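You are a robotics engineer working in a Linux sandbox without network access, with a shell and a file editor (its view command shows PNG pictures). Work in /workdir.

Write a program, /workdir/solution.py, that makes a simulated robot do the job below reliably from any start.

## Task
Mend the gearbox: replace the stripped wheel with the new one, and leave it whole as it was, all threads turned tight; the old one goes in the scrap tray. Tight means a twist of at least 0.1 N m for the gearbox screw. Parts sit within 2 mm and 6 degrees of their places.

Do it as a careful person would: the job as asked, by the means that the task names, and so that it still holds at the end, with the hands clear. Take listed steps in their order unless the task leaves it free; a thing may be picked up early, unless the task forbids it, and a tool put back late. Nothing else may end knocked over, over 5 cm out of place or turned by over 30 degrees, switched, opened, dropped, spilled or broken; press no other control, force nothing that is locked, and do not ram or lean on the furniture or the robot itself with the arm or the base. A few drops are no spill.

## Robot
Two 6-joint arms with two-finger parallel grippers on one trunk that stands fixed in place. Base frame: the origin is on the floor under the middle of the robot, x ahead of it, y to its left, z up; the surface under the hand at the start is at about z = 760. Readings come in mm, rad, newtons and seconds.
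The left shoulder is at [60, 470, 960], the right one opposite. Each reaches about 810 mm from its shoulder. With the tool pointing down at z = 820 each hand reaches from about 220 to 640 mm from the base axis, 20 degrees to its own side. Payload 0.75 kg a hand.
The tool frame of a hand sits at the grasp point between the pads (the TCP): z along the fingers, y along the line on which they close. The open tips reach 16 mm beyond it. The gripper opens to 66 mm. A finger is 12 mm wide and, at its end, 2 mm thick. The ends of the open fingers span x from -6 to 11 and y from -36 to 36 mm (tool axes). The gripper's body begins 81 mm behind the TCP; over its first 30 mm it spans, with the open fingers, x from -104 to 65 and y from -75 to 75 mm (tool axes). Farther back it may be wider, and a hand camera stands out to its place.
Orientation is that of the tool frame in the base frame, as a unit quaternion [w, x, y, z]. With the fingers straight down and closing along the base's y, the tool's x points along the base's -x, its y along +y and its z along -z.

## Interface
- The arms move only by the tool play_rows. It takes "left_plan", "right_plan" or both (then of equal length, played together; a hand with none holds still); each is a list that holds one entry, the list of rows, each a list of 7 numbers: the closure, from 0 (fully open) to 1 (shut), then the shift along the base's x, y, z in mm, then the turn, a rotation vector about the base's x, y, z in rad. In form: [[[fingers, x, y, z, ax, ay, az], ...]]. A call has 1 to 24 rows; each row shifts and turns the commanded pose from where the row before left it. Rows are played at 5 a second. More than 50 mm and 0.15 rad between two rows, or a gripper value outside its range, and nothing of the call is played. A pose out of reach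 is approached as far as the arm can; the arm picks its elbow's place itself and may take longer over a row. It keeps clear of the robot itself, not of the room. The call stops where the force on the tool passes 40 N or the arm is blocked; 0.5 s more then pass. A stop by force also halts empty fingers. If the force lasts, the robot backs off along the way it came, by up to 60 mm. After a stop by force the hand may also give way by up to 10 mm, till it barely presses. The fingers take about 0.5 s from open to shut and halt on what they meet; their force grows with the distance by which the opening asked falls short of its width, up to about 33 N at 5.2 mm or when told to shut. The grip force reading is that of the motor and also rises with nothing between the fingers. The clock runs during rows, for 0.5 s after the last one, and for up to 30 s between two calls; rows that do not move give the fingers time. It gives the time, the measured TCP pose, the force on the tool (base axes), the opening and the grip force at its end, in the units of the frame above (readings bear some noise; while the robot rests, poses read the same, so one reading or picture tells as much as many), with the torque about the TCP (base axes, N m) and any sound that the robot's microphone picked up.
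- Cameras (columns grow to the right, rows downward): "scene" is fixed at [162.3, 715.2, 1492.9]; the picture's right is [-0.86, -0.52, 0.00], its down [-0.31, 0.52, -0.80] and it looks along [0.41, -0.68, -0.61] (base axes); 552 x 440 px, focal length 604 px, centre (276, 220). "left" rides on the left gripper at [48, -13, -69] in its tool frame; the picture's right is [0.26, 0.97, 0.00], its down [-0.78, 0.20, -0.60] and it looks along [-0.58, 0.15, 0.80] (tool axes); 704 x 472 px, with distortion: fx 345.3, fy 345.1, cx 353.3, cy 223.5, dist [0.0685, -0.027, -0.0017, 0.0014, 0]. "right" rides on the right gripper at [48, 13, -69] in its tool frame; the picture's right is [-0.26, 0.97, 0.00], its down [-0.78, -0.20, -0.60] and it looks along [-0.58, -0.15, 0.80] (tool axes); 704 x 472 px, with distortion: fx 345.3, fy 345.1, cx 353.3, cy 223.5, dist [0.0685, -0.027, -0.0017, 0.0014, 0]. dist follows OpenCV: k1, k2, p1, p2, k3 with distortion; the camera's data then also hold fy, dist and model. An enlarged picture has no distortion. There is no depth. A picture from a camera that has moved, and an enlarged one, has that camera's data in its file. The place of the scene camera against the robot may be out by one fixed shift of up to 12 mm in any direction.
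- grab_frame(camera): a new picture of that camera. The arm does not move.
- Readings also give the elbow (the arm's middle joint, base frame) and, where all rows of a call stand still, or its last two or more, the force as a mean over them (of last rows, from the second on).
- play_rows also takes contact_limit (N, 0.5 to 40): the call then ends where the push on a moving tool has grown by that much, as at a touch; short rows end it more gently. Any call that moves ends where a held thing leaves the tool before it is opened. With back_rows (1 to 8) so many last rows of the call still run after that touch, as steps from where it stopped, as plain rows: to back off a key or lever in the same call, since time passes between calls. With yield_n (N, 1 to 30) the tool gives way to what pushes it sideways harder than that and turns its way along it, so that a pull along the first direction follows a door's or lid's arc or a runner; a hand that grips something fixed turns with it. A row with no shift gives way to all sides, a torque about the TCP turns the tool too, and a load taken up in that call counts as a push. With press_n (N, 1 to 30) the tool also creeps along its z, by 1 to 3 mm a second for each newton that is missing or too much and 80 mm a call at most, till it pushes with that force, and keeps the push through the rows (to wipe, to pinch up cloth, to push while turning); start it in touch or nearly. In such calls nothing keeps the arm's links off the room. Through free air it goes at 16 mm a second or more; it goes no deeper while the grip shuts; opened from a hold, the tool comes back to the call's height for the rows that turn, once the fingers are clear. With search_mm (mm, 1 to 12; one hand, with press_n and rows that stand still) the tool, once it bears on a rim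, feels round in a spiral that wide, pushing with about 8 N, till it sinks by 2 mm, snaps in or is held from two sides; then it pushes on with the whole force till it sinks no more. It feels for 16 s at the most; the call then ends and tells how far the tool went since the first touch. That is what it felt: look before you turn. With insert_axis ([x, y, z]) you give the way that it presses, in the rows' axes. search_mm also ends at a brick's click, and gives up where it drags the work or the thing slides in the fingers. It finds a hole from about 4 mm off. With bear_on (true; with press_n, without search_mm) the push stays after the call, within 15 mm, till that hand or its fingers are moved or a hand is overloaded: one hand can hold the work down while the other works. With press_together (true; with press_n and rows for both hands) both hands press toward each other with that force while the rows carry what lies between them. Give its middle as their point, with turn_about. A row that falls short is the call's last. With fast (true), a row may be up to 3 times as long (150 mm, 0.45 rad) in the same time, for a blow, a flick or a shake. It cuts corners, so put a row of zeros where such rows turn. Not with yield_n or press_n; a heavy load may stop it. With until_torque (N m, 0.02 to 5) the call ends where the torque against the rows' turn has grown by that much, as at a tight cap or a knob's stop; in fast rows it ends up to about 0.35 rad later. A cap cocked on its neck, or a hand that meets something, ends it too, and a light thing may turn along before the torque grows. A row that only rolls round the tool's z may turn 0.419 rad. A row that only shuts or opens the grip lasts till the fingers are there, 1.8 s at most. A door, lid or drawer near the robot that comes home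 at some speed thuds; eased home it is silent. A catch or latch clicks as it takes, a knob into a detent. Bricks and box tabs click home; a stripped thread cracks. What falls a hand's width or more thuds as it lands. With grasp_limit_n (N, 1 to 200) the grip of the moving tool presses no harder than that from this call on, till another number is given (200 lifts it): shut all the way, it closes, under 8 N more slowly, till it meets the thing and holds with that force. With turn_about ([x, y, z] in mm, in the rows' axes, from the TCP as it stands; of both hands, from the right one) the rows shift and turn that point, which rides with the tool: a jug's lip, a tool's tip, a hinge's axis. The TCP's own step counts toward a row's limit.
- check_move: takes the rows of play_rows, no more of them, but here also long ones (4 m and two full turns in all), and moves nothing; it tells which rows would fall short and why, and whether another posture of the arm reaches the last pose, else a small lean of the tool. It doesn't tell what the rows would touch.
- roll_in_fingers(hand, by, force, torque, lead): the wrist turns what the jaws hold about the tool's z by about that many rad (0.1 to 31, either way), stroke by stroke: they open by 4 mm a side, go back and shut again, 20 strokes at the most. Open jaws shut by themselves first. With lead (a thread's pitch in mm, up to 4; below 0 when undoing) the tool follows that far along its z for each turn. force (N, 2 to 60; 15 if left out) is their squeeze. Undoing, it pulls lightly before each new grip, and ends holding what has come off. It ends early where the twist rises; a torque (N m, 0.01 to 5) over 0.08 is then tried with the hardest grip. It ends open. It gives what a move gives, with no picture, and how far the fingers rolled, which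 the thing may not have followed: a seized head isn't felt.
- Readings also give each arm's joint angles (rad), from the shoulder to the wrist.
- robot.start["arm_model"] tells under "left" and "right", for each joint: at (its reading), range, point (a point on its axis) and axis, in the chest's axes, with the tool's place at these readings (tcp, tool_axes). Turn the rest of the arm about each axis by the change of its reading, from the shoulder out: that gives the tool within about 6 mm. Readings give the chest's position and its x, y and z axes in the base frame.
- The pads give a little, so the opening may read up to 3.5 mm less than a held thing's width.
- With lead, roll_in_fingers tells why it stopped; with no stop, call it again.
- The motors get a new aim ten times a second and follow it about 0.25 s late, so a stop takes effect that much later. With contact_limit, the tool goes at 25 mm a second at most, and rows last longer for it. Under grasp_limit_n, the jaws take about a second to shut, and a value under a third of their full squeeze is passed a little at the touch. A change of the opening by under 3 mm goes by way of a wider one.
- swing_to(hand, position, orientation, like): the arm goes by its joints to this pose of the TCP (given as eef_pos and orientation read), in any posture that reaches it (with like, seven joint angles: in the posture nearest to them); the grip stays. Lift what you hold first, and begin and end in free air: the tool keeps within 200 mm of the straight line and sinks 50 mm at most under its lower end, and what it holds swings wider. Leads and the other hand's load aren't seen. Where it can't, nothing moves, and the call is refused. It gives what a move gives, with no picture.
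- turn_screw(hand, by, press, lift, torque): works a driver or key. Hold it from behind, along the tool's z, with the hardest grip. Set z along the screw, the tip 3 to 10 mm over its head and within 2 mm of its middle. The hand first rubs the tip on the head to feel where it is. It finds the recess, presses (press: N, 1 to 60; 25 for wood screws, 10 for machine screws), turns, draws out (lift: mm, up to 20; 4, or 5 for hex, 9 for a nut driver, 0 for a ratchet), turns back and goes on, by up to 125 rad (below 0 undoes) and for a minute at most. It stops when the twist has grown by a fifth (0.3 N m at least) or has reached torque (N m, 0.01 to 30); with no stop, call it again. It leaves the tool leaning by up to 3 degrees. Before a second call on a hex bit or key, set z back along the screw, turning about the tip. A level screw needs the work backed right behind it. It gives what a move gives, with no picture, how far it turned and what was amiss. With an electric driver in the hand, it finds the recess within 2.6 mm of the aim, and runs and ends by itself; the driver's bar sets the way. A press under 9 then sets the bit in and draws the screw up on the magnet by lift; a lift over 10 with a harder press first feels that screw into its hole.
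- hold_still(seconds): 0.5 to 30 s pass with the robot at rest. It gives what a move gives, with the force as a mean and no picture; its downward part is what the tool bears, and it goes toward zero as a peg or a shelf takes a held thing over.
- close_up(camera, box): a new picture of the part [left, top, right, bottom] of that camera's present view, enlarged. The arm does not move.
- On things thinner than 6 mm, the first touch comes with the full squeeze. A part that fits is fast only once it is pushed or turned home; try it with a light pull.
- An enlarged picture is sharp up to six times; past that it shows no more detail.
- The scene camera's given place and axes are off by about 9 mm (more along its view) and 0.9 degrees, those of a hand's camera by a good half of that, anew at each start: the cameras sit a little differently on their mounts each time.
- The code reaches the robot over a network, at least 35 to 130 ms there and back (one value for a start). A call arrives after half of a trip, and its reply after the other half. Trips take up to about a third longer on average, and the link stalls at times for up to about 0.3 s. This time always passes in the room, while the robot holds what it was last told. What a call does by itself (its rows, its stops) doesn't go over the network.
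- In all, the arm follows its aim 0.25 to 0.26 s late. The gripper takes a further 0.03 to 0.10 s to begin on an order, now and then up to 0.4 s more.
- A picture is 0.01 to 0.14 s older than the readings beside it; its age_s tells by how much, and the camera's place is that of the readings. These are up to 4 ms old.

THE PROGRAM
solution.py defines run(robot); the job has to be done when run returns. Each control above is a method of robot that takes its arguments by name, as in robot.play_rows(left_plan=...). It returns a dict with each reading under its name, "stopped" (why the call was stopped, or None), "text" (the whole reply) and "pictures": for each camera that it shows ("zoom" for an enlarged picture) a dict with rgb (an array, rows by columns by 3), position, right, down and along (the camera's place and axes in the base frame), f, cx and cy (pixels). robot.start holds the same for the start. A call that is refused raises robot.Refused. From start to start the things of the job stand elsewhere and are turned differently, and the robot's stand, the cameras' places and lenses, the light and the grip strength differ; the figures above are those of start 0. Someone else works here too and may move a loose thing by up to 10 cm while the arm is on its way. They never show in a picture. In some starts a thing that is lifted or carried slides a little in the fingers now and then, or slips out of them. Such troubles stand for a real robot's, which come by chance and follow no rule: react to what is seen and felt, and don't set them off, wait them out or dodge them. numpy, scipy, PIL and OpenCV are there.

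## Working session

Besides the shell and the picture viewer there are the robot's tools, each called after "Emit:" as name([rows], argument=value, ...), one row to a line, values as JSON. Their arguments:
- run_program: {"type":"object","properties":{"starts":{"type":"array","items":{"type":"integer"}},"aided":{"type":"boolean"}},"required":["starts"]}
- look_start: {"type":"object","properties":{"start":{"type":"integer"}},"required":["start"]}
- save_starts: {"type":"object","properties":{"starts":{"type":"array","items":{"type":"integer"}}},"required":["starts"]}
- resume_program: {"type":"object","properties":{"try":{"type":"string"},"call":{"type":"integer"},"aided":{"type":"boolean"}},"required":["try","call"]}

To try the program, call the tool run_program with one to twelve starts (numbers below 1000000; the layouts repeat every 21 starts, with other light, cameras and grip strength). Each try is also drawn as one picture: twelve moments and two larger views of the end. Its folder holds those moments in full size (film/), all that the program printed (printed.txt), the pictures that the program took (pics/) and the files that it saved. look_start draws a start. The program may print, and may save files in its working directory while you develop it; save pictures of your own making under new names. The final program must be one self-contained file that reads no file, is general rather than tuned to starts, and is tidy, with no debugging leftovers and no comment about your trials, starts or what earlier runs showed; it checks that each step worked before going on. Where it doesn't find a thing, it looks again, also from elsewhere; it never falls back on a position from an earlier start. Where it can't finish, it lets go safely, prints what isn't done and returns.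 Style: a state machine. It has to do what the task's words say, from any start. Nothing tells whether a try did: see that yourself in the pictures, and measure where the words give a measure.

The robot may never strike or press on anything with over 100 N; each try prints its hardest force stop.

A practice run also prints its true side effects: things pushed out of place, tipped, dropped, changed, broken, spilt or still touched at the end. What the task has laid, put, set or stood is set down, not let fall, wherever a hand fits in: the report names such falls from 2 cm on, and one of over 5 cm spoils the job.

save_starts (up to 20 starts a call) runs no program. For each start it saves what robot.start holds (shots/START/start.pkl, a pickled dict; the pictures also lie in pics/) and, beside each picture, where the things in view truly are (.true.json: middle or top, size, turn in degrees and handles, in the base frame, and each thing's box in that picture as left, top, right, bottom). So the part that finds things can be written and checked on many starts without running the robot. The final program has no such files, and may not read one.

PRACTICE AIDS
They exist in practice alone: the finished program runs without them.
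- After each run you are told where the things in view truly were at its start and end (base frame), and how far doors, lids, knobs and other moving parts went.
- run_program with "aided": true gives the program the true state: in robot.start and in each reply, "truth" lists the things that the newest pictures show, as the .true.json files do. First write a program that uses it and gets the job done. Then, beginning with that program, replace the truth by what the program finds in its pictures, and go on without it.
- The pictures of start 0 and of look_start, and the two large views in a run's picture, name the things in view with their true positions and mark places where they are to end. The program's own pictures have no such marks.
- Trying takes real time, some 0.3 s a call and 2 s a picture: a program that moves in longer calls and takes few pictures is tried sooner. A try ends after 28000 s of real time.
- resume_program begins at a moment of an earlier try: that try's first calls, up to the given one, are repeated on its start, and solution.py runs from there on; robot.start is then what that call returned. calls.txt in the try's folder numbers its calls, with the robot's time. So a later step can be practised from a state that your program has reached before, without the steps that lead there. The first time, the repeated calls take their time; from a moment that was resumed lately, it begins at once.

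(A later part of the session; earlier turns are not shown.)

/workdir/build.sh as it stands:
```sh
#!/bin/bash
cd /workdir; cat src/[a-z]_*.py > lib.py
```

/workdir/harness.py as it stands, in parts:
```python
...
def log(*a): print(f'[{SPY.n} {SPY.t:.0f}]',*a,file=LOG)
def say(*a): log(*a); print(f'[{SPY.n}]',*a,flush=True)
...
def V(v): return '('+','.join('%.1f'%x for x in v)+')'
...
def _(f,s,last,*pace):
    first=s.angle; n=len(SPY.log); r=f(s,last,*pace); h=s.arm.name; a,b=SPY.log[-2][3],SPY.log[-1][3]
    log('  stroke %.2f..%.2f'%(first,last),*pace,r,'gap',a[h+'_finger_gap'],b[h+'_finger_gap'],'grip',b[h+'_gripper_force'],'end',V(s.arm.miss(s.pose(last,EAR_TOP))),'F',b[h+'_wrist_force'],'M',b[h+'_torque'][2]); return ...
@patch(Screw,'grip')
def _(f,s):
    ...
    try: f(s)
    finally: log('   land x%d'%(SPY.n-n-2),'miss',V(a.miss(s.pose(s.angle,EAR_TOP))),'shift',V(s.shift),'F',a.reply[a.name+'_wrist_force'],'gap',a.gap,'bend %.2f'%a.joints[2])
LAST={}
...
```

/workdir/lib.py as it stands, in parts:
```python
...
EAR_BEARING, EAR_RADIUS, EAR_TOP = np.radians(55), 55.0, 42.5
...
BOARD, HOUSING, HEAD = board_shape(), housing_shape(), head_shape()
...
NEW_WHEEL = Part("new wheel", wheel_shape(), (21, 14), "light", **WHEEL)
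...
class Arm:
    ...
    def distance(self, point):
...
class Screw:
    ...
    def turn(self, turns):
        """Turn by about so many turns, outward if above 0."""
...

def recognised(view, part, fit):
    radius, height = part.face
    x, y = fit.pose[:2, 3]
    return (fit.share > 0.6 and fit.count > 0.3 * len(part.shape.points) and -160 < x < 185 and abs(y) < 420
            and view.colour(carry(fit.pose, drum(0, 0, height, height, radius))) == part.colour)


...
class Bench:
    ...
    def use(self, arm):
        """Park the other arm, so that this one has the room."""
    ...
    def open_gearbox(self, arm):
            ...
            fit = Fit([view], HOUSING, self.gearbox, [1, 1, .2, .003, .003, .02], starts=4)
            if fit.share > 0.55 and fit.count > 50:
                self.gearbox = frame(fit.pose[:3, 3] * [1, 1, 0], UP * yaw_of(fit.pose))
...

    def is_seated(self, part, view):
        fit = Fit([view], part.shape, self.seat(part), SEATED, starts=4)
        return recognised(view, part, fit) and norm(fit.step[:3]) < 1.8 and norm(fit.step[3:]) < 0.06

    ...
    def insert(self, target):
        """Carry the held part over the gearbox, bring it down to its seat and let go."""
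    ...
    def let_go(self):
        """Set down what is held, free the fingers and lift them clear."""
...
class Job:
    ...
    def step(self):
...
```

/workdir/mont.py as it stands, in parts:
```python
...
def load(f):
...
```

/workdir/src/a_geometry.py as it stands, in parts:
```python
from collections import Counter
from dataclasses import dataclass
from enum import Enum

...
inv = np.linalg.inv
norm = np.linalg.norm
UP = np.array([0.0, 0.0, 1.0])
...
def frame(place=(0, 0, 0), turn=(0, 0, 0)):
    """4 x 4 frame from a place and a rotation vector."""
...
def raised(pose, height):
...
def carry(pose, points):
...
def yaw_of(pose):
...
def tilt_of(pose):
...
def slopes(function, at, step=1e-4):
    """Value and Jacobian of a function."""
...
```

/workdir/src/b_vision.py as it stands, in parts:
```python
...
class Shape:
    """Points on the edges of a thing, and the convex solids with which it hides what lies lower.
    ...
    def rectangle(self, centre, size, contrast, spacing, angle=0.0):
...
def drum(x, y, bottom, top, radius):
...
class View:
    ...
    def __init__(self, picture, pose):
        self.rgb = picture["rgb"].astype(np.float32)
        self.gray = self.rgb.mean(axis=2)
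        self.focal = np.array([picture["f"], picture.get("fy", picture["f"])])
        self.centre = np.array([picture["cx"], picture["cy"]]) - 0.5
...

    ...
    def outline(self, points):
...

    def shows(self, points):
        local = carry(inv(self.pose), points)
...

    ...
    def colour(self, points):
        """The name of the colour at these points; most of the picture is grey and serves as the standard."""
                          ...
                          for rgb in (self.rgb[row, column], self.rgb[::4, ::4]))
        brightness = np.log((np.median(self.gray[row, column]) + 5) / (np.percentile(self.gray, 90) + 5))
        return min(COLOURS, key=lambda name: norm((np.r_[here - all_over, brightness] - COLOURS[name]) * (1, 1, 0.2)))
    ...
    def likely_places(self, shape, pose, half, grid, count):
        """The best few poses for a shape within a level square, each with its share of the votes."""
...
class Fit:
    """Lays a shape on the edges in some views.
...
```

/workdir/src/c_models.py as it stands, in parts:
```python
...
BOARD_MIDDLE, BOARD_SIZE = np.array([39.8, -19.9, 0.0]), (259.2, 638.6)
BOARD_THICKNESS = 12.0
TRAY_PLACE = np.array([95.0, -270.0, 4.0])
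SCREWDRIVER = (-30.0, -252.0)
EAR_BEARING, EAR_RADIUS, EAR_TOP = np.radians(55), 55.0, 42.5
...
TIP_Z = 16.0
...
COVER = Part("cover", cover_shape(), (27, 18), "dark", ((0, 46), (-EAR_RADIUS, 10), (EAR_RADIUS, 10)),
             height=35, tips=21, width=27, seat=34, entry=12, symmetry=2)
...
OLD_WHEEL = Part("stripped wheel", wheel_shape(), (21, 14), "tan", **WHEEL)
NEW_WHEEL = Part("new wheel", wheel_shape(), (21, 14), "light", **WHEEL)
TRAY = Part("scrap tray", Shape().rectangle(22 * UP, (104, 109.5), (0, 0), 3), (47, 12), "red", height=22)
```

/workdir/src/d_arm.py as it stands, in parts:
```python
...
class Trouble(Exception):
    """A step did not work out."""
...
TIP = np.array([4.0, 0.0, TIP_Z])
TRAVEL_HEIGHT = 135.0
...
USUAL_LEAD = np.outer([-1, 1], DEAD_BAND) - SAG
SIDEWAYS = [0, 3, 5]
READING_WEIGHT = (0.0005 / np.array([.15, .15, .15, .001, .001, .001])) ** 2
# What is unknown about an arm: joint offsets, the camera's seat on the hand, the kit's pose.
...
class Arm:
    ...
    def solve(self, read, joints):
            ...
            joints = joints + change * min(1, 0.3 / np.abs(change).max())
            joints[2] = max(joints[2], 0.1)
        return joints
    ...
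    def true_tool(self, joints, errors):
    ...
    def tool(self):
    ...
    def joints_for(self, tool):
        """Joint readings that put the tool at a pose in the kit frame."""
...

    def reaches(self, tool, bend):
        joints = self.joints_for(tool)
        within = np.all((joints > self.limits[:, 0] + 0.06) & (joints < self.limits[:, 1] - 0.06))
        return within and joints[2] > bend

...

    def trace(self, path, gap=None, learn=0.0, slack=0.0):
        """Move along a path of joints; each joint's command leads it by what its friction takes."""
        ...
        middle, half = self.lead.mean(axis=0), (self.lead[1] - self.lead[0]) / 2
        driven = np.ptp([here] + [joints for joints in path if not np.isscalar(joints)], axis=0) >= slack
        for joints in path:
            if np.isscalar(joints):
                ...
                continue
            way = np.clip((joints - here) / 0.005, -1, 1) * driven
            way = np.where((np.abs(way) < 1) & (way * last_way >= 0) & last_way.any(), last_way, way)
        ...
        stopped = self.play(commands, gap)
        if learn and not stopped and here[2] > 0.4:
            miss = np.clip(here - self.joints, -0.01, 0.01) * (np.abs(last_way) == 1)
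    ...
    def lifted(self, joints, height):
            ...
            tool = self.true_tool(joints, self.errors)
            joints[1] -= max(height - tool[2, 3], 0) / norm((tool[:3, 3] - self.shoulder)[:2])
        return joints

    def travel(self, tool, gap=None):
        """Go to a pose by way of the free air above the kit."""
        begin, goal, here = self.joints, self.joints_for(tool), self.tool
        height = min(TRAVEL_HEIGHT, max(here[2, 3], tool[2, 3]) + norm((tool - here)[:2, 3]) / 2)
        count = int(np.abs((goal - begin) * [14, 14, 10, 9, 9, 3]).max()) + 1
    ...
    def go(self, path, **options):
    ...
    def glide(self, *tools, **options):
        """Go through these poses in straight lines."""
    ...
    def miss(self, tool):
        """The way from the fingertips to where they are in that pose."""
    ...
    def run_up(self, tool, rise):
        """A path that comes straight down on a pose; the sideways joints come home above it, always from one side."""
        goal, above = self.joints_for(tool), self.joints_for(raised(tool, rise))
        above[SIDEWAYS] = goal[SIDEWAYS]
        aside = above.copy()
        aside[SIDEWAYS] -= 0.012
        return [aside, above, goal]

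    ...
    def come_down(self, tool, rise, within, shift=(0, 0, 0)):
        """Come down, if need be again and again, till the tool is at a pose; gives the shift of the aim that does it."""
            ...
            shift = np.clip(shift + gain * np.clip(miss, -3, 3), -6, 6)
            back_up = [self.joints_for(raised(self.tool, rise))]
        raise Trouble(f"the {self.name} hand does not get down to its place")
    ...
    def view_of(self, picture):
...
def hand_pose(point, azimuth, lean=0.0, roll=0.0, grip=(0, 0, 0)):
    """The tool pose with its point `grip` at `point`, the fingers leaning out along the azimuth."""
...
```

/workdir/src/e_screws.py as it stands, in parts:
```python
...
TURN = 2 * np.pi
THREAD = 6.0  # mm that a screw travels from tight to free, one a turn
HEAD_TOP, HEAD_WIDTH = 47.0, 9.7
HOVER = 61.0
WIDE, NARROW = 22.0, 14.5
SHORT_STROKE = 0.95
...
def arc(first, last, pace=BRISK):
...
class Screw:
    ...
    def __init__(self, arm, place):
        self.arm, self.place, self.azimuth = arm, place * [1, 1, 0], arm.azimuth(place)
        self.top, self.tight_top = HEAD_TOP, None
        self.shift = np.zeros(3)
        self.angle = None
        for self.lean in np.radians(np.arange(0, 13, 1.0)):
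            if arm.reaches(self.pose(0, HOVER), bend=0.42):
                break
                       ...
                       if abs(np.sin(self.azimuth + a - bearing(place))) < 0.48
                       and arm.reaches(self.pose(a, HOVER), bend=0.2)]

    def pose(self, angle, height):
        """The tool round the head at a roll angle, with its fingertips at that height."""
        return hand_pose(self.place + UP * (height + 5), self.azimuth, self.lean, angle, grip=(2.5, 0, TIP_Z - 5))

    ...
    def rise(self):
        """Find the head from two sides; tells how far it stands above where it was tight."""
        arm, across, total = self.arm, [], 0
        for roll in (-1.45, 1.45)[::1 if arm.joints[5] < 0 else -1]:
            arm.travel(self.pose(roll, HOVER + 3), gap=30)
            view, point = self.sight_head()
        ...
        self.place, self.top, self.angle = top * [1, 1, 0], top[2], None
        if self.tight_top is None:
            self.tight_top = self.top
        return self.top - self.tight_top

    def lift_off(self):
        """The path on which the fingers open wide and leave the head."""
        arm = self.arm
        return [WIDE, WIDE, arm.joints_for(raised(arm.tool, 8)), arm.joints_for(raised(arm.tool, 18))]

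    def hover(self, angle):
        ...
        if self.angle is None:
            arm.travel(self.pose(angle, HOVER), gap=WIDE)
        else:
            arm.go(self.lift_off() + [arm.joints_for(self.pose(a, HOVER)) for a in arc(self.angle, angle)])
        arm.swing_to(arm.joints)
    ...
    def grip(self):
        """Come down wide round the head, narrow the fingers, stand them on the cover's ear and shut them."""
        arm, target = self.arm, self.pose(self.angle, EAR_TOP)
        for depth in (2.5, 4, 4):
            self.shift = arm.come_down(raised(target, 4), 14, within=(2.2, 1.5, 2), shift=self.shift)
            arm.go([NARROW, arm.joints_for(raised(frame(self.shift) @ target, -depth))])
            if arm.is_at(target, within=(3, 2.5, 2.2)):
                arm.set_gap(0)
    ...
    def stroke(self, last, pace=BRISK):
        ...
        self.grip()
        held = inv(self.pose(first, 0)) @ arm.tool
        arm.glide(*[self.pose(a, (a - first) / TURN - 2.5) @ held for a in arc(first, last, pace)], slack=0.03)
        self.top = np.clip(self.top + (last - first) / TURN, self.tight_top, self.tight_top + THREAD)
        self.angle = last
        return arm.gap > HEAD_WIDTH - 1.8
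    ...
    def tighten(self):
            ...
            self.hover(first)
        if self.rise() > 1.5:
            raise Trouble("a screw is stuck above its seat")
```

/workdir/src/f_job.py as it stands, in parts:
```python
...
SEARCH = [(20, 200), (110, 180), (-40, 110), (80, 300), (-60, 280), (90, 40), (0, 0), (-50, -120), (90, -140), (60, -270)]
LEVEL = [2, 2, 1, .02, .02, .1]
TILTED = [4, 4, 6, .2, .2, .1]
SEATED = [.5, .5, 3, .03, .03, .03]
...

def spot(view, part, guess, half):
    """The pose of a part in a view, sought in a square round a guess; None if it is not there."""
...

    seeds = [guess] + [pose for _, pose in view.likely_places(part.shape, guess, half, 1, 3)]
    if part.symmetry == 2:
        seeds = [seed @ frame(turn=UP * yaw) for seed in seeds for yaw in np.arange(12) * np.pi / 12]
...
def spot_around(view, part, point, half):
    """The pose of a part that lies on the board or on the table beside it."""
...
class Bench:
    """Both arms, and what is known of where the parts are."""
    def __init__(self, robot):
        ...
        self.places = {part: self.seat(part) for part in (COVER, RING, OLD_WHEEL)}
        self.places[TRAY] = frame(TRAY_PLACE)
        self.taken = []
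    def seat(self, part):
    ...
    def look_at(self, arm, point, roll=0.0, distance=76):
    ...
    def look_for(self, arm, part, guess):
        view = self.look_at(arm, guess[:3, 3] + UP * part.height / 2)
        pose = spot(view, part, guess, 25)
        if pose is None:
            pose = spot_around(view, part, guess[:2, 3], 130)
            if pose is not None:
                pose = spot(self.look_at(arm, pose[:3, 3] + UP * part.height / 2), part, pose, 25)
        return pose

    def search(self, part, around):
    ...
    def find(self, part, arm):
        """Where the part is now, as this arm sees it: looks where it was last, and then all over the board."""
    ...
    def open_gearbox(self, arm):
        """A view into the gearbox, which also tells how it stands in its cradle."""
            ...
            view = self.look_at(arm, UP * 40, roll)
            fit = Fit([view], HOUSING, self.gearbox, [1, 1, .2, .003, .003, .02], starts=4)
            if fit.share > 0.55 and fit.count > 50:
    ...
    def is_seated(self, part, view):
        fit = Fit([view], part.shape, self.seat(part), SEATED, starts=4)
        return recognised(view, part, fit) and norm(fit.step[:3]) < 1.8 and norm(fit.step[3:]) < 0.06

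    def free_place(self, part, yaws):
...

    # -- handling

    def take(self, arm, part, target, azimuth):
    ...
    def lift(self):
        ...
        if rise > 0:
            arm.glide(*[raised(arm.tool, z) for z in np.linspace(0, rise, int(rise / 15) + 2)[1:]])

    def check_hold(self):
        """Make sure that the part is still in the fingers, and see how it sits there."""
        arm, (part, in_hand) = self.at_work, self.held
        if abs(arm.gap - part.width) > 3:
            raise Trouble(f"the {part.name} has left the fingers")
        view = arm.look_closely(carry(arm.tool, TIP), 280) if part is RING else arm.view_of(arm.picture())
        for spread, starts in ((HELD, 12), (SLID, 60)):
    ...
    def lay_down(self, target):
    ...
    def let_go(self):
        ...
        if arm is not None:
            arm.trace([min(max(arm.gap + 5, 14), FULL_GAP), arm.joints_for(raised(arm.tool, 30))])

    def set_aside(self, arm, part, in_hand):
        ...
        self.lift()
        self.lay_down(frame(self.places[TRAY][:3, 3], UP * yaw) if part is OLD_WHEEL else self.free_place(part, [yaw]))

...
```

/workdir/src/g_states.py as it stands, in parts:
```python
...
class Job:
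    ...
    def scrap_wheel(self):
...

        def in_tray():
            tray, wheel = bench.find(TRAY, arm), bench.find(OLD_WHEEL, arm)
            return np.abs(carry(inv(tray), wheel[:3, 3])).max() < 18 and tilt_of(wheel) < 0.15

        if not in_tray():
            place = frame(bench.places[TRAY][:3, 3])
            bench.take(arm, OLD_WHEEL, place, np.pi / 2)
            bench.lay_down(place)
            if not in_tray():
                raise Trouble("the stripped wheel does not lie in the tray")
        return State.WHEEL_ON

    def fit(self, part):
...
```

```bash
cd /workdir; cp -r src src_old3; python3 - <<'E'
def edit(p,*pairs):
    s=open(p).read()
    for a,b in pairs:
        assert s.count(a)==1,(p,a,s.count(a))
        s=s.replace(a,b)
    open(p,'w').write(s)
edit('src/d_arm.py',
('SIDEWAYS = [0, 3, 5]\n','SHOULDER, ELBOW, ROLL = 1, 2, 5\nFINE = [SHOULDER, 3, 4]  # the joints that make small moves well\nEARLY = [0, ELBOW, 3, ROLL]  # the joints that come home before the hand goes down\n'),
('''    def reaches(self, tool, bend):''','''    def nudged(self, joints, shift):
        """These joints with the fingertips shifted a little by shoulder and wrist; near full stretch the elbow sticks."""
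        slope = slopes(lambda at: carry(self.true_tool(at, self.errors), TIP), joints)[1]
        return joints + np.linalg.solve(slope[:, FINE], shift) @ np.eye(6)[FINE]

    def rolled(self, angle, pivot):
        """Joints that turn the tool about a point in its frame, counter-clockwise from above, and bear down lightly."""
        joints = self.joints.copy()
        joints[ROLL] -= angle * (self.axes[ROLL] @ self.home[:3, 2])
        joints = self.nudged(joints, carry(self.tool - self.true_tool(joints, self.errors), pivot))
        joints[SHOULDER] = self.joints[SHOULDER] + 0.006
        return joints

    def reaches(self, tool, bend):'''),
('def trace(self, path, gap=None, learn=0.0, slack=0.0):','def trace(self, path, gap=None, learn=0.0):'),
('''        driven = np.ptp([here] + [joints for joints in path if not np.isscalar(joints)], axis=0) >= slack\n''',''),
('np.clip((joints - here) / 0.005, -1, 1) * driven','np.clip((joints - here) / 0.005, -1, 1)'),
('''    def travel(self, tool, gap=None):
        """Go to a pose by way of the free air above the kit."""
        begin, goal, here = self.joints, self.joints_for(tool), self.tool
        height = min(TRAVEL_HEIGHT, max(here[2, 3], tool[2, 3]) + norm((tool - here)[:2, 3]) / 2)''',
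'''    def travel(self, tool, gap=None, above=0.0):
        """Go to a pose, or a little above it, by way of the free air over the kit."""
        begin, goal, here = self.joints, self.nudged(self.joints_for(tool), UP * above), self.tool
        height = min(TRAVEL_HEIGHT, max(here[2, 3], tool[2, 3] + above) + norm((tool - here)[:2, 3]) / 2)'''),
('''        """A path that comes straight down on a pose; the sideways joints come home above it, always from one side."""
        goal, above = self.joints_for(tool), self.joints_for(raised(tool, rise))
        above[SIDEWAYS] = goal[SIDEWAYS]
        aside = above.copy()
        aside[SIDEWAYS] -= 0.012
''','''        """A path that comes straight down on a pose, each joint always from the same side."""
        goal = self.joints_for(tool)
        above = self.nudged(goal, UP * rise)
        aside = above.copy()
        aside[EARLY] -= 0.012
'''),
('back_up = [self.joints_for(raised(self.tool, rise))]','back_up = [self.nudged(self.joints, UP * rise)]'),
('return within and joints[2] > bend','return within and joints[ELBOW] > bend'),
('joints[2] = max(joints[2], 0.1)','joints[ELBOW] = max(joints[ELBOW], 0.1)'),
('here[2] > 0.4:','here[ELBOW] > 0.3:'),
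('joints[1] -= max(height','joints[SHOULDER] -= max(height'),
)
s=open('src/e_screws.py').read()
edit('src/e_screws.py',
('THREAD = 6.0  # mm that a screw travels from tight to free, one a turn\nHEAD_TOP, HEAD_WIDTH = 47.0, 9.7\nHOVER = 61.0\n',
 'THREAD = 6.0  # mm that a screw travels from tight to free, one a turn\nHEAD_TOP, HEAD_WIDTH = 46.8, 9.7\nPAUSE, HOVER = 4.0, 15.0  # the fingertips pause so far above the ear, and hover so far above that\n'),
('''        self.top, self.tight_top = HEAD_TOP, None
''','''        self.top = HEAD_TOP
'''),
('arm.reaches(self.pose(0, HOVER), bend=0.42)','arm.reaches(self.pose(0), bend=0.36)'),
('arm.reaches(self.pose(a, HOVER), bend=0.2)','arm.reaches(self.pose(a), bend=0.15)'),
('''    def pose(self, angle, height):
        """The tool round the head at a roll angle, with its fingertips at that height."""
        return hand_pose(self.place + UP * (height + 5), self.azimuth, self.lean, angle, grip=(2.5, 0, TIP_Z - 5))''',
'''    def pose(self, angle, height=PAUSE):
        """The tool round the head at a roll angle, with its fingertips that high over the cover's ear."""
        point = self.place + UP * (EAR_TOP + height + 5)
        return hand_pose(point, self.azimuth, self.lean, angle, grip=(2.5, 0, TIP_Z - 5))'''),
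('tells how far it stands above where it was tight.','tells how far it stands above its seat.'),
('arm.joints[5] < 0','arm.joints[ROLL] < 0'),
('arm.travel(self.pose(roll, HOVER + 3), gap=30)','arm.travel(self.pose(roll), gap=30, above=HOVER + 3)'),
('''        if self.tight_top is None:
            self.tight_top = self.top
        return self.top - self.tight_top
''','''        return self.top - HEAD_TOP
'''),
('''        arm = self.arm
        return [WIDE, WIDE, arm.joints_for(raised(arm.tool, 8)), arm.joints_for(raised(arm.tool, 18))]''',
'''        return [WIDE, WIDE] + [self.arm.nudged(self.arm.joints, UP * height) for height in (8, 18)]'''),
('arm.travel(self.pose(angle, HOVER), gap=WIDE)','arm.travel(self.pose(angle), gap=WIDE, above=HOVER)'),
('''            arm.go(self.lift_off() + [arm.joints_for(self.pose(a, HOVER)) for a in arc(self.angle, angle)])''',
'''            goal = arm.nudged(arm.joints_for(self.pose(angle)), UP * HOVER)
            arm.go(self.lift_off() + [goal + np.eye(6)[ROLL] * (roll - goal[ROLL])
                                      for roll in arc(arm.joints[ROLL], goal[ROLL])])'''),
('''        arm, target = self.arm, self.pose(self.angle, EAR_TOP)
        for depth in (2.5, 4, 4):
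            self.shift = arm.come_down(raised(target, 4), 14, within=(2.2, 1.5, 2), shift=self.shift)
            arm.go([NARROW, arm.joints_for(raised(frame(self.shift) @ target, -depth))])
''','''        arm, target = self.arm, self.pose(self.angle, 0)
        for depth in (2.5, 4, 4):
            self.shift = arm.come_down(self.pose(self.angle), HOVER, within=(2.2, 1.5, 2.5), shift=self.shift)
            arm.go([NARROW, arm.nudged(arm.joints, arm.miss(target) + UP * (self.shift[2] - depth))])
'''),
('''        held = inv(self.pose(first, 0)) @ arm.tool
        arm.glide(*[self.pose(a, (a - first) / TURN - 2.5) @ held for a in arc(first, last, pace)], slack=0.03)
        self.top = np.clip(self.top + (last - first) / TURN, self.tight_top, self.tight_top + THREAD)
''','''        head = carry(inv(arm.tool), self.place + UP * self.top) * [1, 0, 1]
        arm.trace([arm.rolled(angle, head) for angle in arc(0, last - first, pace)])
        self.top = np.clip(self.top + (last - first) / TURN, HEAD_TOP, HEAD_TOP + THREAD)
'''),
('if self.rise() > 1.5:','if self.rise() > 1.8:'),
)
edit('src/b_vision.py',
('''    def shows(self, points):''','''    def only_through(self, opening):
        """This view with all hidden that lies outside an opening."""
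        view = copy(self)
        view.hidden = self.hidden | cv2.fillConvexPoly(np.ones_like(self.hidden), self.outline(opening), 0)
        return view

    def in_red(self):
        """This view with edges only where red meets another colour."""
        view, (red, green, _) = copy(self), self.rgb.transpose(2, 0, 1)
        view.gray = 255 * np.clip(3 * (red - green) / (red + green + 10), 0, 1)
        return view

    def shows(self, points):'''),
('''        brightness = np.log((np.median(self.gray[row, column]) + 5) / (np.percentile(self.gray, 90) + 5))''',
'''        gray = self.rgb.mean(axis=2)
        brightness = np.log((np.median(gray[row, column]) + 5) / (np.percentile(gray, 90) + 5))'''),
)
edit('src/a_geometry.py',('from collections import Counter\n','from collections import Counter\nfrom copy import copy\n'))
edit('src/c_models.py',
('Shape().rectangle(22 * UP, (104, 109.5), (0, 0), 3)','Shape().rectangle(22 * UP, (104, 109.5), (1, 1), 3)'),
('BOARD_THICKNESS = 12.0\n','BOARD_THICKNESS = 12.0\nOPENING = drum(0, 0, 40, 40, 41)\n'))
edit('src/f_job.py',
('LEVEL = [2, 2, 1, .02, .02, .1]','LEVEL = [2, 2, .4, .02, .02, .1]'),
('''def spot(view, part, guess, half):''','''def lying_flat(part, pose):
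    """The pose made level, at the height at which the part can lie there."""
    point = pose[:3, 3] * [1, 1, 0]
    if norm(point) < 20:
        height = part.seat
    elif part is not TRAY and np.abs(point - TRAY_PLACE).max() < 45:
        height = TRAY_PLACE[2]
    else:
        height = 0 if np.all(np.abs(point - BOARD_MIDDLE)[:2] < np.array(BOARD_SIZE) / 2) else -BOARD_THICKNESS
    return frame(point + UP * height, UP * yaw_of(pose))


def spot(view, part, guess, half):'''),
('''    seeds = [guess] + [pose for _, pose in view.likely_places(part.shape, guess, half, 1, 3)]
''','''    if part is TRAY:
        view = view.in_red()
    seeds = [guess] + [pose for _, pose in view.likely_places(part.shape, guess, half, 1, 3)]
    seeds = [lying_flat(part, seed) for seed in seeds]
'''),
('self.places[TRAY] = frame(TRAY_PLACE)','self.places[TRAY] = frame(TRAY_PLACE * [1, 1, 0])'),
('''        view = self.look_at(arm, guess[:3, 3] + UP * part.height / 2)
        pose = spot(view, part, guess, 25)
        if pose is None:
            pose = spot_around(view, part, guess[:2, 3], 130)
            if pose is not None:
                pose = spot(self.look_at(arm, pose[:3, 3] + UP * part.height / 2), part, pose, 25)
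        return pose
''','''        def view_of(pose):
            return self.look_at(arm, pose[:3, 3] + UP * part.height / 2, distance=140 if part is TRAY else 76)

        view = view_of(guess)
        if part.seat and norm(guess[:2, 3]) < 20 and part is not COVER and self.is_seated(part, view):
            return self.seat(part)
        pose = spot(view, part, guess, 25)
        if pose is None:
            pose = spot_around(view, part, guess[:2, 3], 130)
            if pose is not None:
                pose = spot(view_of(pose), part, pose, 25)
        return pose
'''),
('''        fit = Fit([view], part.shape, self.seat(part), SEATED, starts=4)
''','''        if part.seat < COVER.seat:
            view = view.only_through(carry(self.gearbox, OPENING))
        fit = Fit([view], part.shape, self.seat(part), SEATED, starts=4)
'''),
('''            arm.glide(*[raised(arm.tool, z) for z in np.linspace(0, rise, int(rise / 15) + 2)[1:]])
''','''            arm.glide(*[raised(arm.tool, z) for z in np.linspace(0, rise, int(rise / 15) + 2)[1:]])
        self.check_grip()

    def check_grip(self):
        part = self.held[0]
        if abs(self.at_work.gap - part.width) > 3:
            raise Trouble(f"the {part.name} has left the fingers")
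'''),
('''        if abs(arm.gap - part.width) > 3:
            raise Trouble(f"the {part.name} has left the fingers")
        view = arm.look_closely''','''        self.check_grip()
        view = arm.look_closely'''),
('arm.joints_for(raised(arm.tool, 30))])','arm.nudged(arm.joints, UP * 30)])'),
('''self.lay_down(frame(self.places[TRAY][:3, 3], UP * yaw) if part is OLD_WHEEL else self.free_place(part, [yaw]))''',
 '''self.lay_down(self.tray_floor(yaw) if part is OLD_WHEEL else self.free_place(part, [yaw]))'''),
('''    # -- handling
''','''    def tray_floor(self, yaw=0.0):
        return frame(self.places[TRAY][:3, 3] + UP * TRAY_PLACE[2], UP * yaw)

    # -- handling
'''),
)
edit('src/g_states.py',
('''
        def in_tray():
            tray, wheel = bench.find(TRAY, arm), bench.find(OLD_WHEEL, arm)
            return np.abs(carry(inv(tray), wheel[:3, 3])).max() < 18 and tilt_of(wheel) < 0.15

        if not in_tray():
            place = frame(bench.places[TRAY][:3, 3])
            bench.take(arm, OLD_WHEEL, place, np.pi / 2)
            bench.lay_down(place)
            if not in_tray():
                raise Trouble("the stripped wheel does not lie in the tray")
''','''        bench.find(TRAY, arm)
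        bench.find(OLD_WHEEL, arm)
        bench.take(arm, OLD_WHEEL, bench.tray_floor(), np.pi / 2)
        bench.lay_down(bench.tray_floor())
        wheel, tray = bench.find(OLD_WHEEL, arm), bench.find(TRAY, arm)
        if np.abs(carry(inv(tray), wheel[:3, 3])).max() > 18 or tilt_of(wheel) > 0.15:
            raise Trouble("the stripped wheel does not lie in the tray")
'''))
edit('harness.py',("V(s.arm.miss(s.pose(last,EAR_TOP)))","V(s.arm.miss(s.pose(last,0)))"),("V(a.miss(s.pose(s.angle,EAR_TOP)))","V(a.miss(s.pose(s.angle,0)))"))
E
./build.sh; python3 -c "import harness"; cat meas.py | head -30; cat m12.py | head -30
```

```text
from viz import *
import glob
def fit_circle(views,c,r,contrast=(0,0),arc=(0,2*np.pi),reaches=(6,4,3,2,1.5),fixz=False,n=120,verbose=True,name='',fixxy=False):
    p=np.r_[c,r].astype(float)
    for reach in reaches:
        A=[];b=[];W=[]
        for v in views:
            sh=Shape().circle(p[:3],p[3],contrast,n,arc); ch=v.shows(sh.points)
            if ch.sum()<3: continue
            z=np.sqrt(v.focal[0]/345)
            P,nn,off,w=v.edge_offsets(sh,np.eye(4),ch,reach*z)
            base=v.project(P); J=[]
            for d in (np.eye(3)[0],np.eye(3)[1],np.eye(3)[2],sh.out[ch]):
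                J.append(((v.project(P+0.01*d)-base)*nn).sum(1)/0.01)
            A.append(np.array(J).T/z); b.append(off/z); W.append(w)
        A=np.vstack(A);b=np.concatenate(b);W=np.concatenate(W); d=np.zeros(4); left=b
        for wd in (reach/2,reach/3,reach/4,reach/4):
            g=W/(1+(left/wd)**2)**2
            d=np.linalg.solve(A.T*g@A+np.diag([1e6*fixxy+1e-3,1e6*fixxy+1e-3,1e6*fixz+1e-3,1e-3]),A.T*g@b); left=b-A@d
        p+=d
    if verbose: print(name,p,'inl %.2f'%np.mean(np.abs(left)<0.6),len(left))
    return p
from meas import *
import re
def T(run,n,tag):
    for l in open(f'runs/{run}/dev.txt'):
        if l.startswith(f'[{n} ') and tag in l:
            m=re.search(r'T\((-?\d+),(-?\d+),(-?\d+) y-?\d+ t(\d+)',l); p=re.search(r'\((-?[\d.]+),(-?[\d.]+),(-?[\d.]+) y(-?[\d.]+)',l)
            if m and p: return np.array(m.groups(),float),np.array(p.groups(),float)
    return None,None
res={}
knob=Shape().circle(35.3*UP,12.3,(0,0),32)
for f in sorted(glob.glob('runs/036*/k*.pkl')):
    run,n,tag=re.match(r'runs/(.*)/k(\d+)_(.*).pkl',f).groups()
    if tag=='head': continue
    v=kload(f)
    t,p=T(run,int(n),tag)
    if t is None or v.part=='thrust ring': continue
    if v.part=='cover':
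        fit=Fit([v],COVER.shape,frame(p[:3],UP*np.radians(p[3])),[.5,.5,.5,.01,.01,.01],reaches=(3,2))
        k=Fit([v],knob,fit.pose,[.3,.3,.3,.001,.001,.001],reaches=(3,2))
        print(run,n,tag,p,t,'share %.2f knob %d %.2f'%(fit.share,k.count,k.share),k.step[:3].round(1))
    if t[3]>3 or norm(t[:3]-p[:3])>4: continue
    out=v.pose[:3,3]-p[:3]; out=-out[:2]/norm(out[:2]); e=p[:3]-t[:3]
    res.setdefault((v.part,tag),[]).append([e[:2]@out,out[0]*e[1]-out[1]*e[0],e[2]])
for k,v in sorted(res.items()): print(k,len(v),np.mean(v,axis=0).round(2),np.std(v,axis=0).round(2))
```

```bash
cd /workdir; python3 - <<'E'
def edit(p,*pairs):
    s=open(p).read()
    for a,b in pairs:
        assert s.count(a)==1,(p,a,s.count(a))
        s=s.replace(a,b)
    open(p,'w').write(s)
edit('src/f_job.py',
('''        view = view_of(guess)
        if part.seat and norm(guess[:2, 3]) < 20 and part is not COVER and self.is_seated(part, view):
            return self.seat(part)
''','''        inside = part is not COVER and norm(guess[:2, 3]) < 20
        view = self.open_gearbox(arm) if inside else view_of(guess)
        if inside and self.is_seated(part, view):
            return self.seat(part)
'''),
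('[1, 1, .2, .003, .003, .02], starts=4)','[1.5, 1.5, .2, .003, .003, .02], starts=8)'))
E
./build.sh; grep -n "def kload" -A12 viz.py meas.py | head -20; cat > m14.py <<'E'
from meas import *
import re,lib
for f in sorted(glob.glob('runs/040*/k*_spot.pkl')+glob.glob('runs/040*/k*_seated.pkl')):
    d=pickle.load(open(f,'rb'))
    if d['part']=='scrap tray':
        v=kload(f); p=spot(v,TRAY,frame((95,-270,0)),25); p2=spot(v,TRAY,frame((110,-255,0)),25)
        print(f[9:22],'tray',None if p is None else p[:3,3].round(1),None if p2 is None else p2[:3,3].round(1))
    elif 'wheel' in d['part'] and (norm(d['guess'][:2,3])<20) and d.get('half',25) in(25,130):
        v=kload(f); h=Fit([v],HOUSING,frame(turn=UP*EAR_BEARING),[1.5,1.5,.2,.003,.003,.02],starts=8)
        class B: gearbox=frame(h.pose[:3,3]*[1,1,0],UP*yaw_of(h.pose)); seat=Bench.seat
        b=B(); out=[]
        for part in (OLD_WHEEL,NEW_WHEEL):
            w=v.only_through(carry(b.gearbox,OPENING)); x=Fit([w],part.shape,b.seat(part),SEATED,starts=4)
            out+=[Bench.is_seated(b,part,v),'n%d s%.2f'%(x.count,x.share)]
        print(f[9:22],f[-10:-4],d['part'][:3],'housing n%d s%.2f'%(h.count,h.share),*out,x.step[:3].round(1))
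E
python3 m14.py
```

```text
viz.py:18:def kload(f):
viz.py-19-    d=pickle.load(open(f,'rb')); v=View.__new__(View); v.__dict__.update(d); v.rgb=v.rgb.astype(np.float32); v.gray=v.rgb.mean(2)
viz.py-20-    v.hidden=np.unpackbits(v.hidden)[:v.gray.size].reshape(v.gray.shape); return v
viz.py-21-def ray(v,uv):
viz.py-22-    K=np.array([[v.focal[0],0,v.centre[0]],[0,v.focal[1],v.centre[1]],[0,0,1]]); n=cv2.undistortPoints(np.array(uv,float).reshape(-1,1,2),K,np.array(v.distortion,float)).reshape(-1,2)
viz.py-23-    return np.c_[n,np.ones(len(n))]@v.pose[:3,:3].T
viz.py-24-def back(v,uv,z):
viz.py-25-    r=ray(v,uv); return v.pose[:3,3]+r*((z-v.pose[2,3])/r[:,2])[:,None]
viz.py-26-def lines(im,v,P,col=(0,0,255),closed=True):
viz.py-27-    cv2.polylines(im,[(v.project(np.array(P,float))*16).astype(np.int32)],closed,col,1,cv2.LINE_AA,4)
viz.py-28-def ring(c,r): return np.array([np.array(c,float)+r*heading(a) for a in np.arange(60)*np.pi/30])
start22/k0259 tray [  94.4 -268.3    4.4] [  94.4 -268.3    4.4]
start22/k0263 3_spot str housing n124 s0.77 True n91 s0.76 False n91 s0.76 [ 0.1 -0.1  0.1]
start22/k0281 tray [  94.4 -268.2    4.8] [  94.4 -268.2    4.8]
start22/k0290 seated new housing n122 s0.77 False n25 s0.21 False n25 s0.21 [0. 0. 0.]
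start22/k0318 seated new housing n122 s0.77 False n88 s0.73 True n88 s0.73 [-0.1 -0.1  0.1]
start23/k0316 tray [  94.4 -270.6    4.9] [  94.4 -270.6    4.9]
start23/k0320 0_spot str housing n110 s0.73 True n91 s0.76 False n91 s0.76 [ 0.  -0.3  0. ]
start23/k0337 tray [  94.1 -270.7    4.7] [  94.1 -270.7    4.7]
start23/k0346 seated new housing n139 s0.78 False n36 s0.30 False n36 s0.30 [-0.2  0.1 -0. ]
start24/k0294 tray [  94.7 -270.7    5.2] [  94.7 -270.7    5.2]
start24/k0298 8_spot str housing n137 s0.84 True n88 s0.73 False n88 s0.73 [ 0.2  0.  -0.1]
start24/k0315 tray [  95.3 -270.3    4.8] [  95.3 -270.3    4.8]
start24/k0324 seated new housing n132 s0.83 False n27 s0.23 False n27 s0.23 [-0.1 -0.   1.6]
start24/k0353 seated new housing n137 s0.87 False n94 s0.78 True n94 s0.78 [-0.1 -0.3  0.1]
start25/k0265 tray [  94.3 -270.2    4.3] [  94.3 -270.2    4.3]
start25/k0269 9_spot str housing n128 s0.78 True n87 s0.72 False n87 s0.72 [ 0.  -0.1  0.1]
start25/k0287 tray [  93.  -270.1    4.2] [  93.  -270.1    4.2]
start25/k0296 seated new housing n120 s0.73 False n30 s0.25 False n30 s0.25 [-0.1 -0.1  2.1]
start25/k0324 seated new housing n123 s0.75 False n88 s0.73 True n88 s0.73 [-0.2 -0.1  0.3]
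start26/k0274 tray [  94.8 -268.9    5.5] [  94.9 -268.9    5.5]
start26/k0278 8_spot str housing n105 s0.62 True n89 s0.74 False n89 s0.74 [ 0.1 -0.4  0.2]
start26/k0296 tray [  94.3 -269.5    4.8] [  94.3 -269.5    4.8]
start26/k0305 seated new housing n140 s0.80 False n28 s0.23 False n28 s0.23 [-0.1 -0.1  1.3]
start26/k0332 seated new housing n141 s0.81 False n90 s0.75 True n90 s0.75 [-0.2 -0.1 -0. ]
start29/k0296 tray [  93.6 -272.1    4.2] [  93.6 -272.1    4.2]
start29/k0300 0_spot str housing n105 s0.64 True n79 s0.66 False n79 s0.66 [ 0.  -0.   0.1]
start29/k0323 tray [  91.  -270.3    4.1] [  91.  -270.3    4.1]
start29/k0332 seated new housing n149 s0.88 False n26 s0.22 False n26 s0.22 [ 0.  -0.1  1.2]
start29/k0360 seated new housing n146 s0.84 False n93 s0.78 True n93 s0.78 [-0.1 -0.  -0.2]
start36/k0292 tray [  94.8 -270.1    4.3] [  94.8 -270.1    4.3]
start36/k0296 6_spot str housing n129 s0.79 True n86 s0.72 False n86 s0.72 [-0.   0.  -0.5]
start36/k0313 tray [  93.9 -269.8    4.1] [  93.9 -269.8    4.1]
start36/k0322 seated new housing n137 s0.88 False n24 s0.20 False n24 s0.20 [-0.   0.1 -2. ]
start36/k0350 seated new housing n127 s0.82 False n98 s0.82 True n98 s0.82 [-0.3 -0.   0.1]
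start37/k0290 tray [  93.1 -272.     4.9] [  93.1 -272.     4.8]
start37/k0294 4_spot str housing n92 s0.55 False n66 s0.55 False n66 s0.55 [-0.2  0.2 -0.2]
start37/k0305 5_spot str housing n93 s0.57 False n69 s0.57 False n69 s0.57 [-0.3  0.3  0.1]
start37/k0347 7_spot str housing n91 s0.58 False n67 s0.56 False n67 s0.56 [-0.   0.2 -0.4]
start37/k0389 9_spot str housing n99 s0.60 False n67 s0.56 False n67 s0.56 [-0.2  0.2 -0.2]
start37/k0429 tray [  94.6 -269.6    4.8] [  94.6 -269.6    4.8]
start37/k0433 3_spot str housing n99 s0.61 False n64 s0.53 False n64 s0.53 [-0.2  0.2 -0.2]
start37/k0444 4_spot str housing n84 s0.54 False n70 s0.58 False n70 s0.58 [-0.2  0.2 -0.1]
start37/k0458 8_spot str housing n91 s0.60 False n67 s0.56 False n67 s0.56 [-0.2  0.2 -0. ]
start37/k0494 4_spot str housing n83 s0.53 False n67 s0.56 False n67 s0.56 [-0.3  0.2 -0. ]
start37/k0536 6_spot str housing n105 s0.62 False n70 s0.59 False n70 s0.59 [-0.2  0.2  0.2]
start37/k0554 tray [  95.1 -269.5    5.1] [  95.2 -269.5    5.1]
start37/k0563 seated new housing n144 s0.84 False n30 s0.25 False n30 s0.25 [-0.2 -0.   1.5]
start37/k0589 seated new housing n142 s0.80 False n91 s0.76 True n91 s0.76 [-0.1 -0.3 -0.1]
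start40/k0290 tray [  93.7 -272.     4.4] [  93.7 -272.     4.4]
start40/k0294 4_spot str housing n113 s0.67 False n72 s0.60 False n72 s0.60 [ 0.1 -0.2 -0.1]
start40/k0315 tray [  94.6 -270.4    4.4] [  94.6 -270.4    4.4]
start40/k0324 seated new housing n151 s0.85 False n18 s0.15 False n18 s0.15 [-0.1  0.1 -2.4]
start40/k0349 seated new housing n153 s0.85 False n92 s0.77 True n92 s0.77 [-0.2 -0.3 -0.1]
```

```bash
cd /workdir; cat > ed.py <<'E'
def edit(p,*pairs):
    s=open(p).read()
    for a,b in pairs:
        assert s.count(a)==1,(p,a,s.count(a))
        s=s.replace(a,b)
    open(p,'w').write(s)
def cut(p,a,b,new=''):
    s=open(p).read(); assert s.count(a)==1,(a,s.count(a)); i=s.index(a); j=s.index(b,i); open(p,'w').write(s[:i]+new+s[j:])
E
python3 - <<'E'
from ed import *
cut('src/b_vision.py','    def only_through','    def in_red')
edit('src/c_models.py',('OPENING = drum(0, 0, 40, 40, 41)\n',''))
edit('src/f_job.py',
('''        if part.seat < COVER.seat:
            view = view.only_through(carry(self.gearbox, OPENING))
''',''),
('def recognised(view, part, fit):','def recognised(view, part, fit, share=0.6):'),
('fit.share > 0.6 and fit.count > 0.3','fit.share > share and fit.count > 0.3'),
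('return recognised(view, part, fit) and norm(fit.step[:3])','return recognised(view, part, fit, 0.48) and norm(fit.step[:3])'),
('if fit.share > 0.55 and fit.count > 50:','if fit.share > 0.48 and fit.count > 60:'),
('''    if norm(point) < 20:
        height = part.seat
    elif part is not TRAY and np.abs(point - TRAY_PLACE).max() < 45:
        height = TRAY_PLACE[2]
''','''    if part is TRAY or np.abs(point - TRAY_PLACE).max() < 45:
        height = TRAY_PLACE[2]
    elif norm(point) < 20:
        height = part.seat
'''),
('frame(TRAY_PLACE * [1, 1, 0])','frame(TRAY_PLACE)'),
('self.places[TRAY][:3, 3] + UP * TRAY_PLACE[2], UP * yaw)','self.places[TRAY][:3, 3], UP * yaw)'))
E
./build.sh; cat > solution.py <<'E'
import sys; sys.path.insert(0,'/workdir')
import harness
from lib import *
@harness.guarded
def run(robot):
    job=harness.begin(robot); b=job.bench
    job.state=job.step()
    for s in sorted(job.screws,key=lambda s:-s.arm.distance(s.place))[:1]:
        b.use(s.arm)
        for what in (s.undo,lambda:s.turn(5),s.rise,s.run_in,s.tighten):
            for k in range(3):
                try: what(); break
                except Trouble as t: harness.say(t); b.let_go(); s.angle=None
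E
```

```text
(no output)
```

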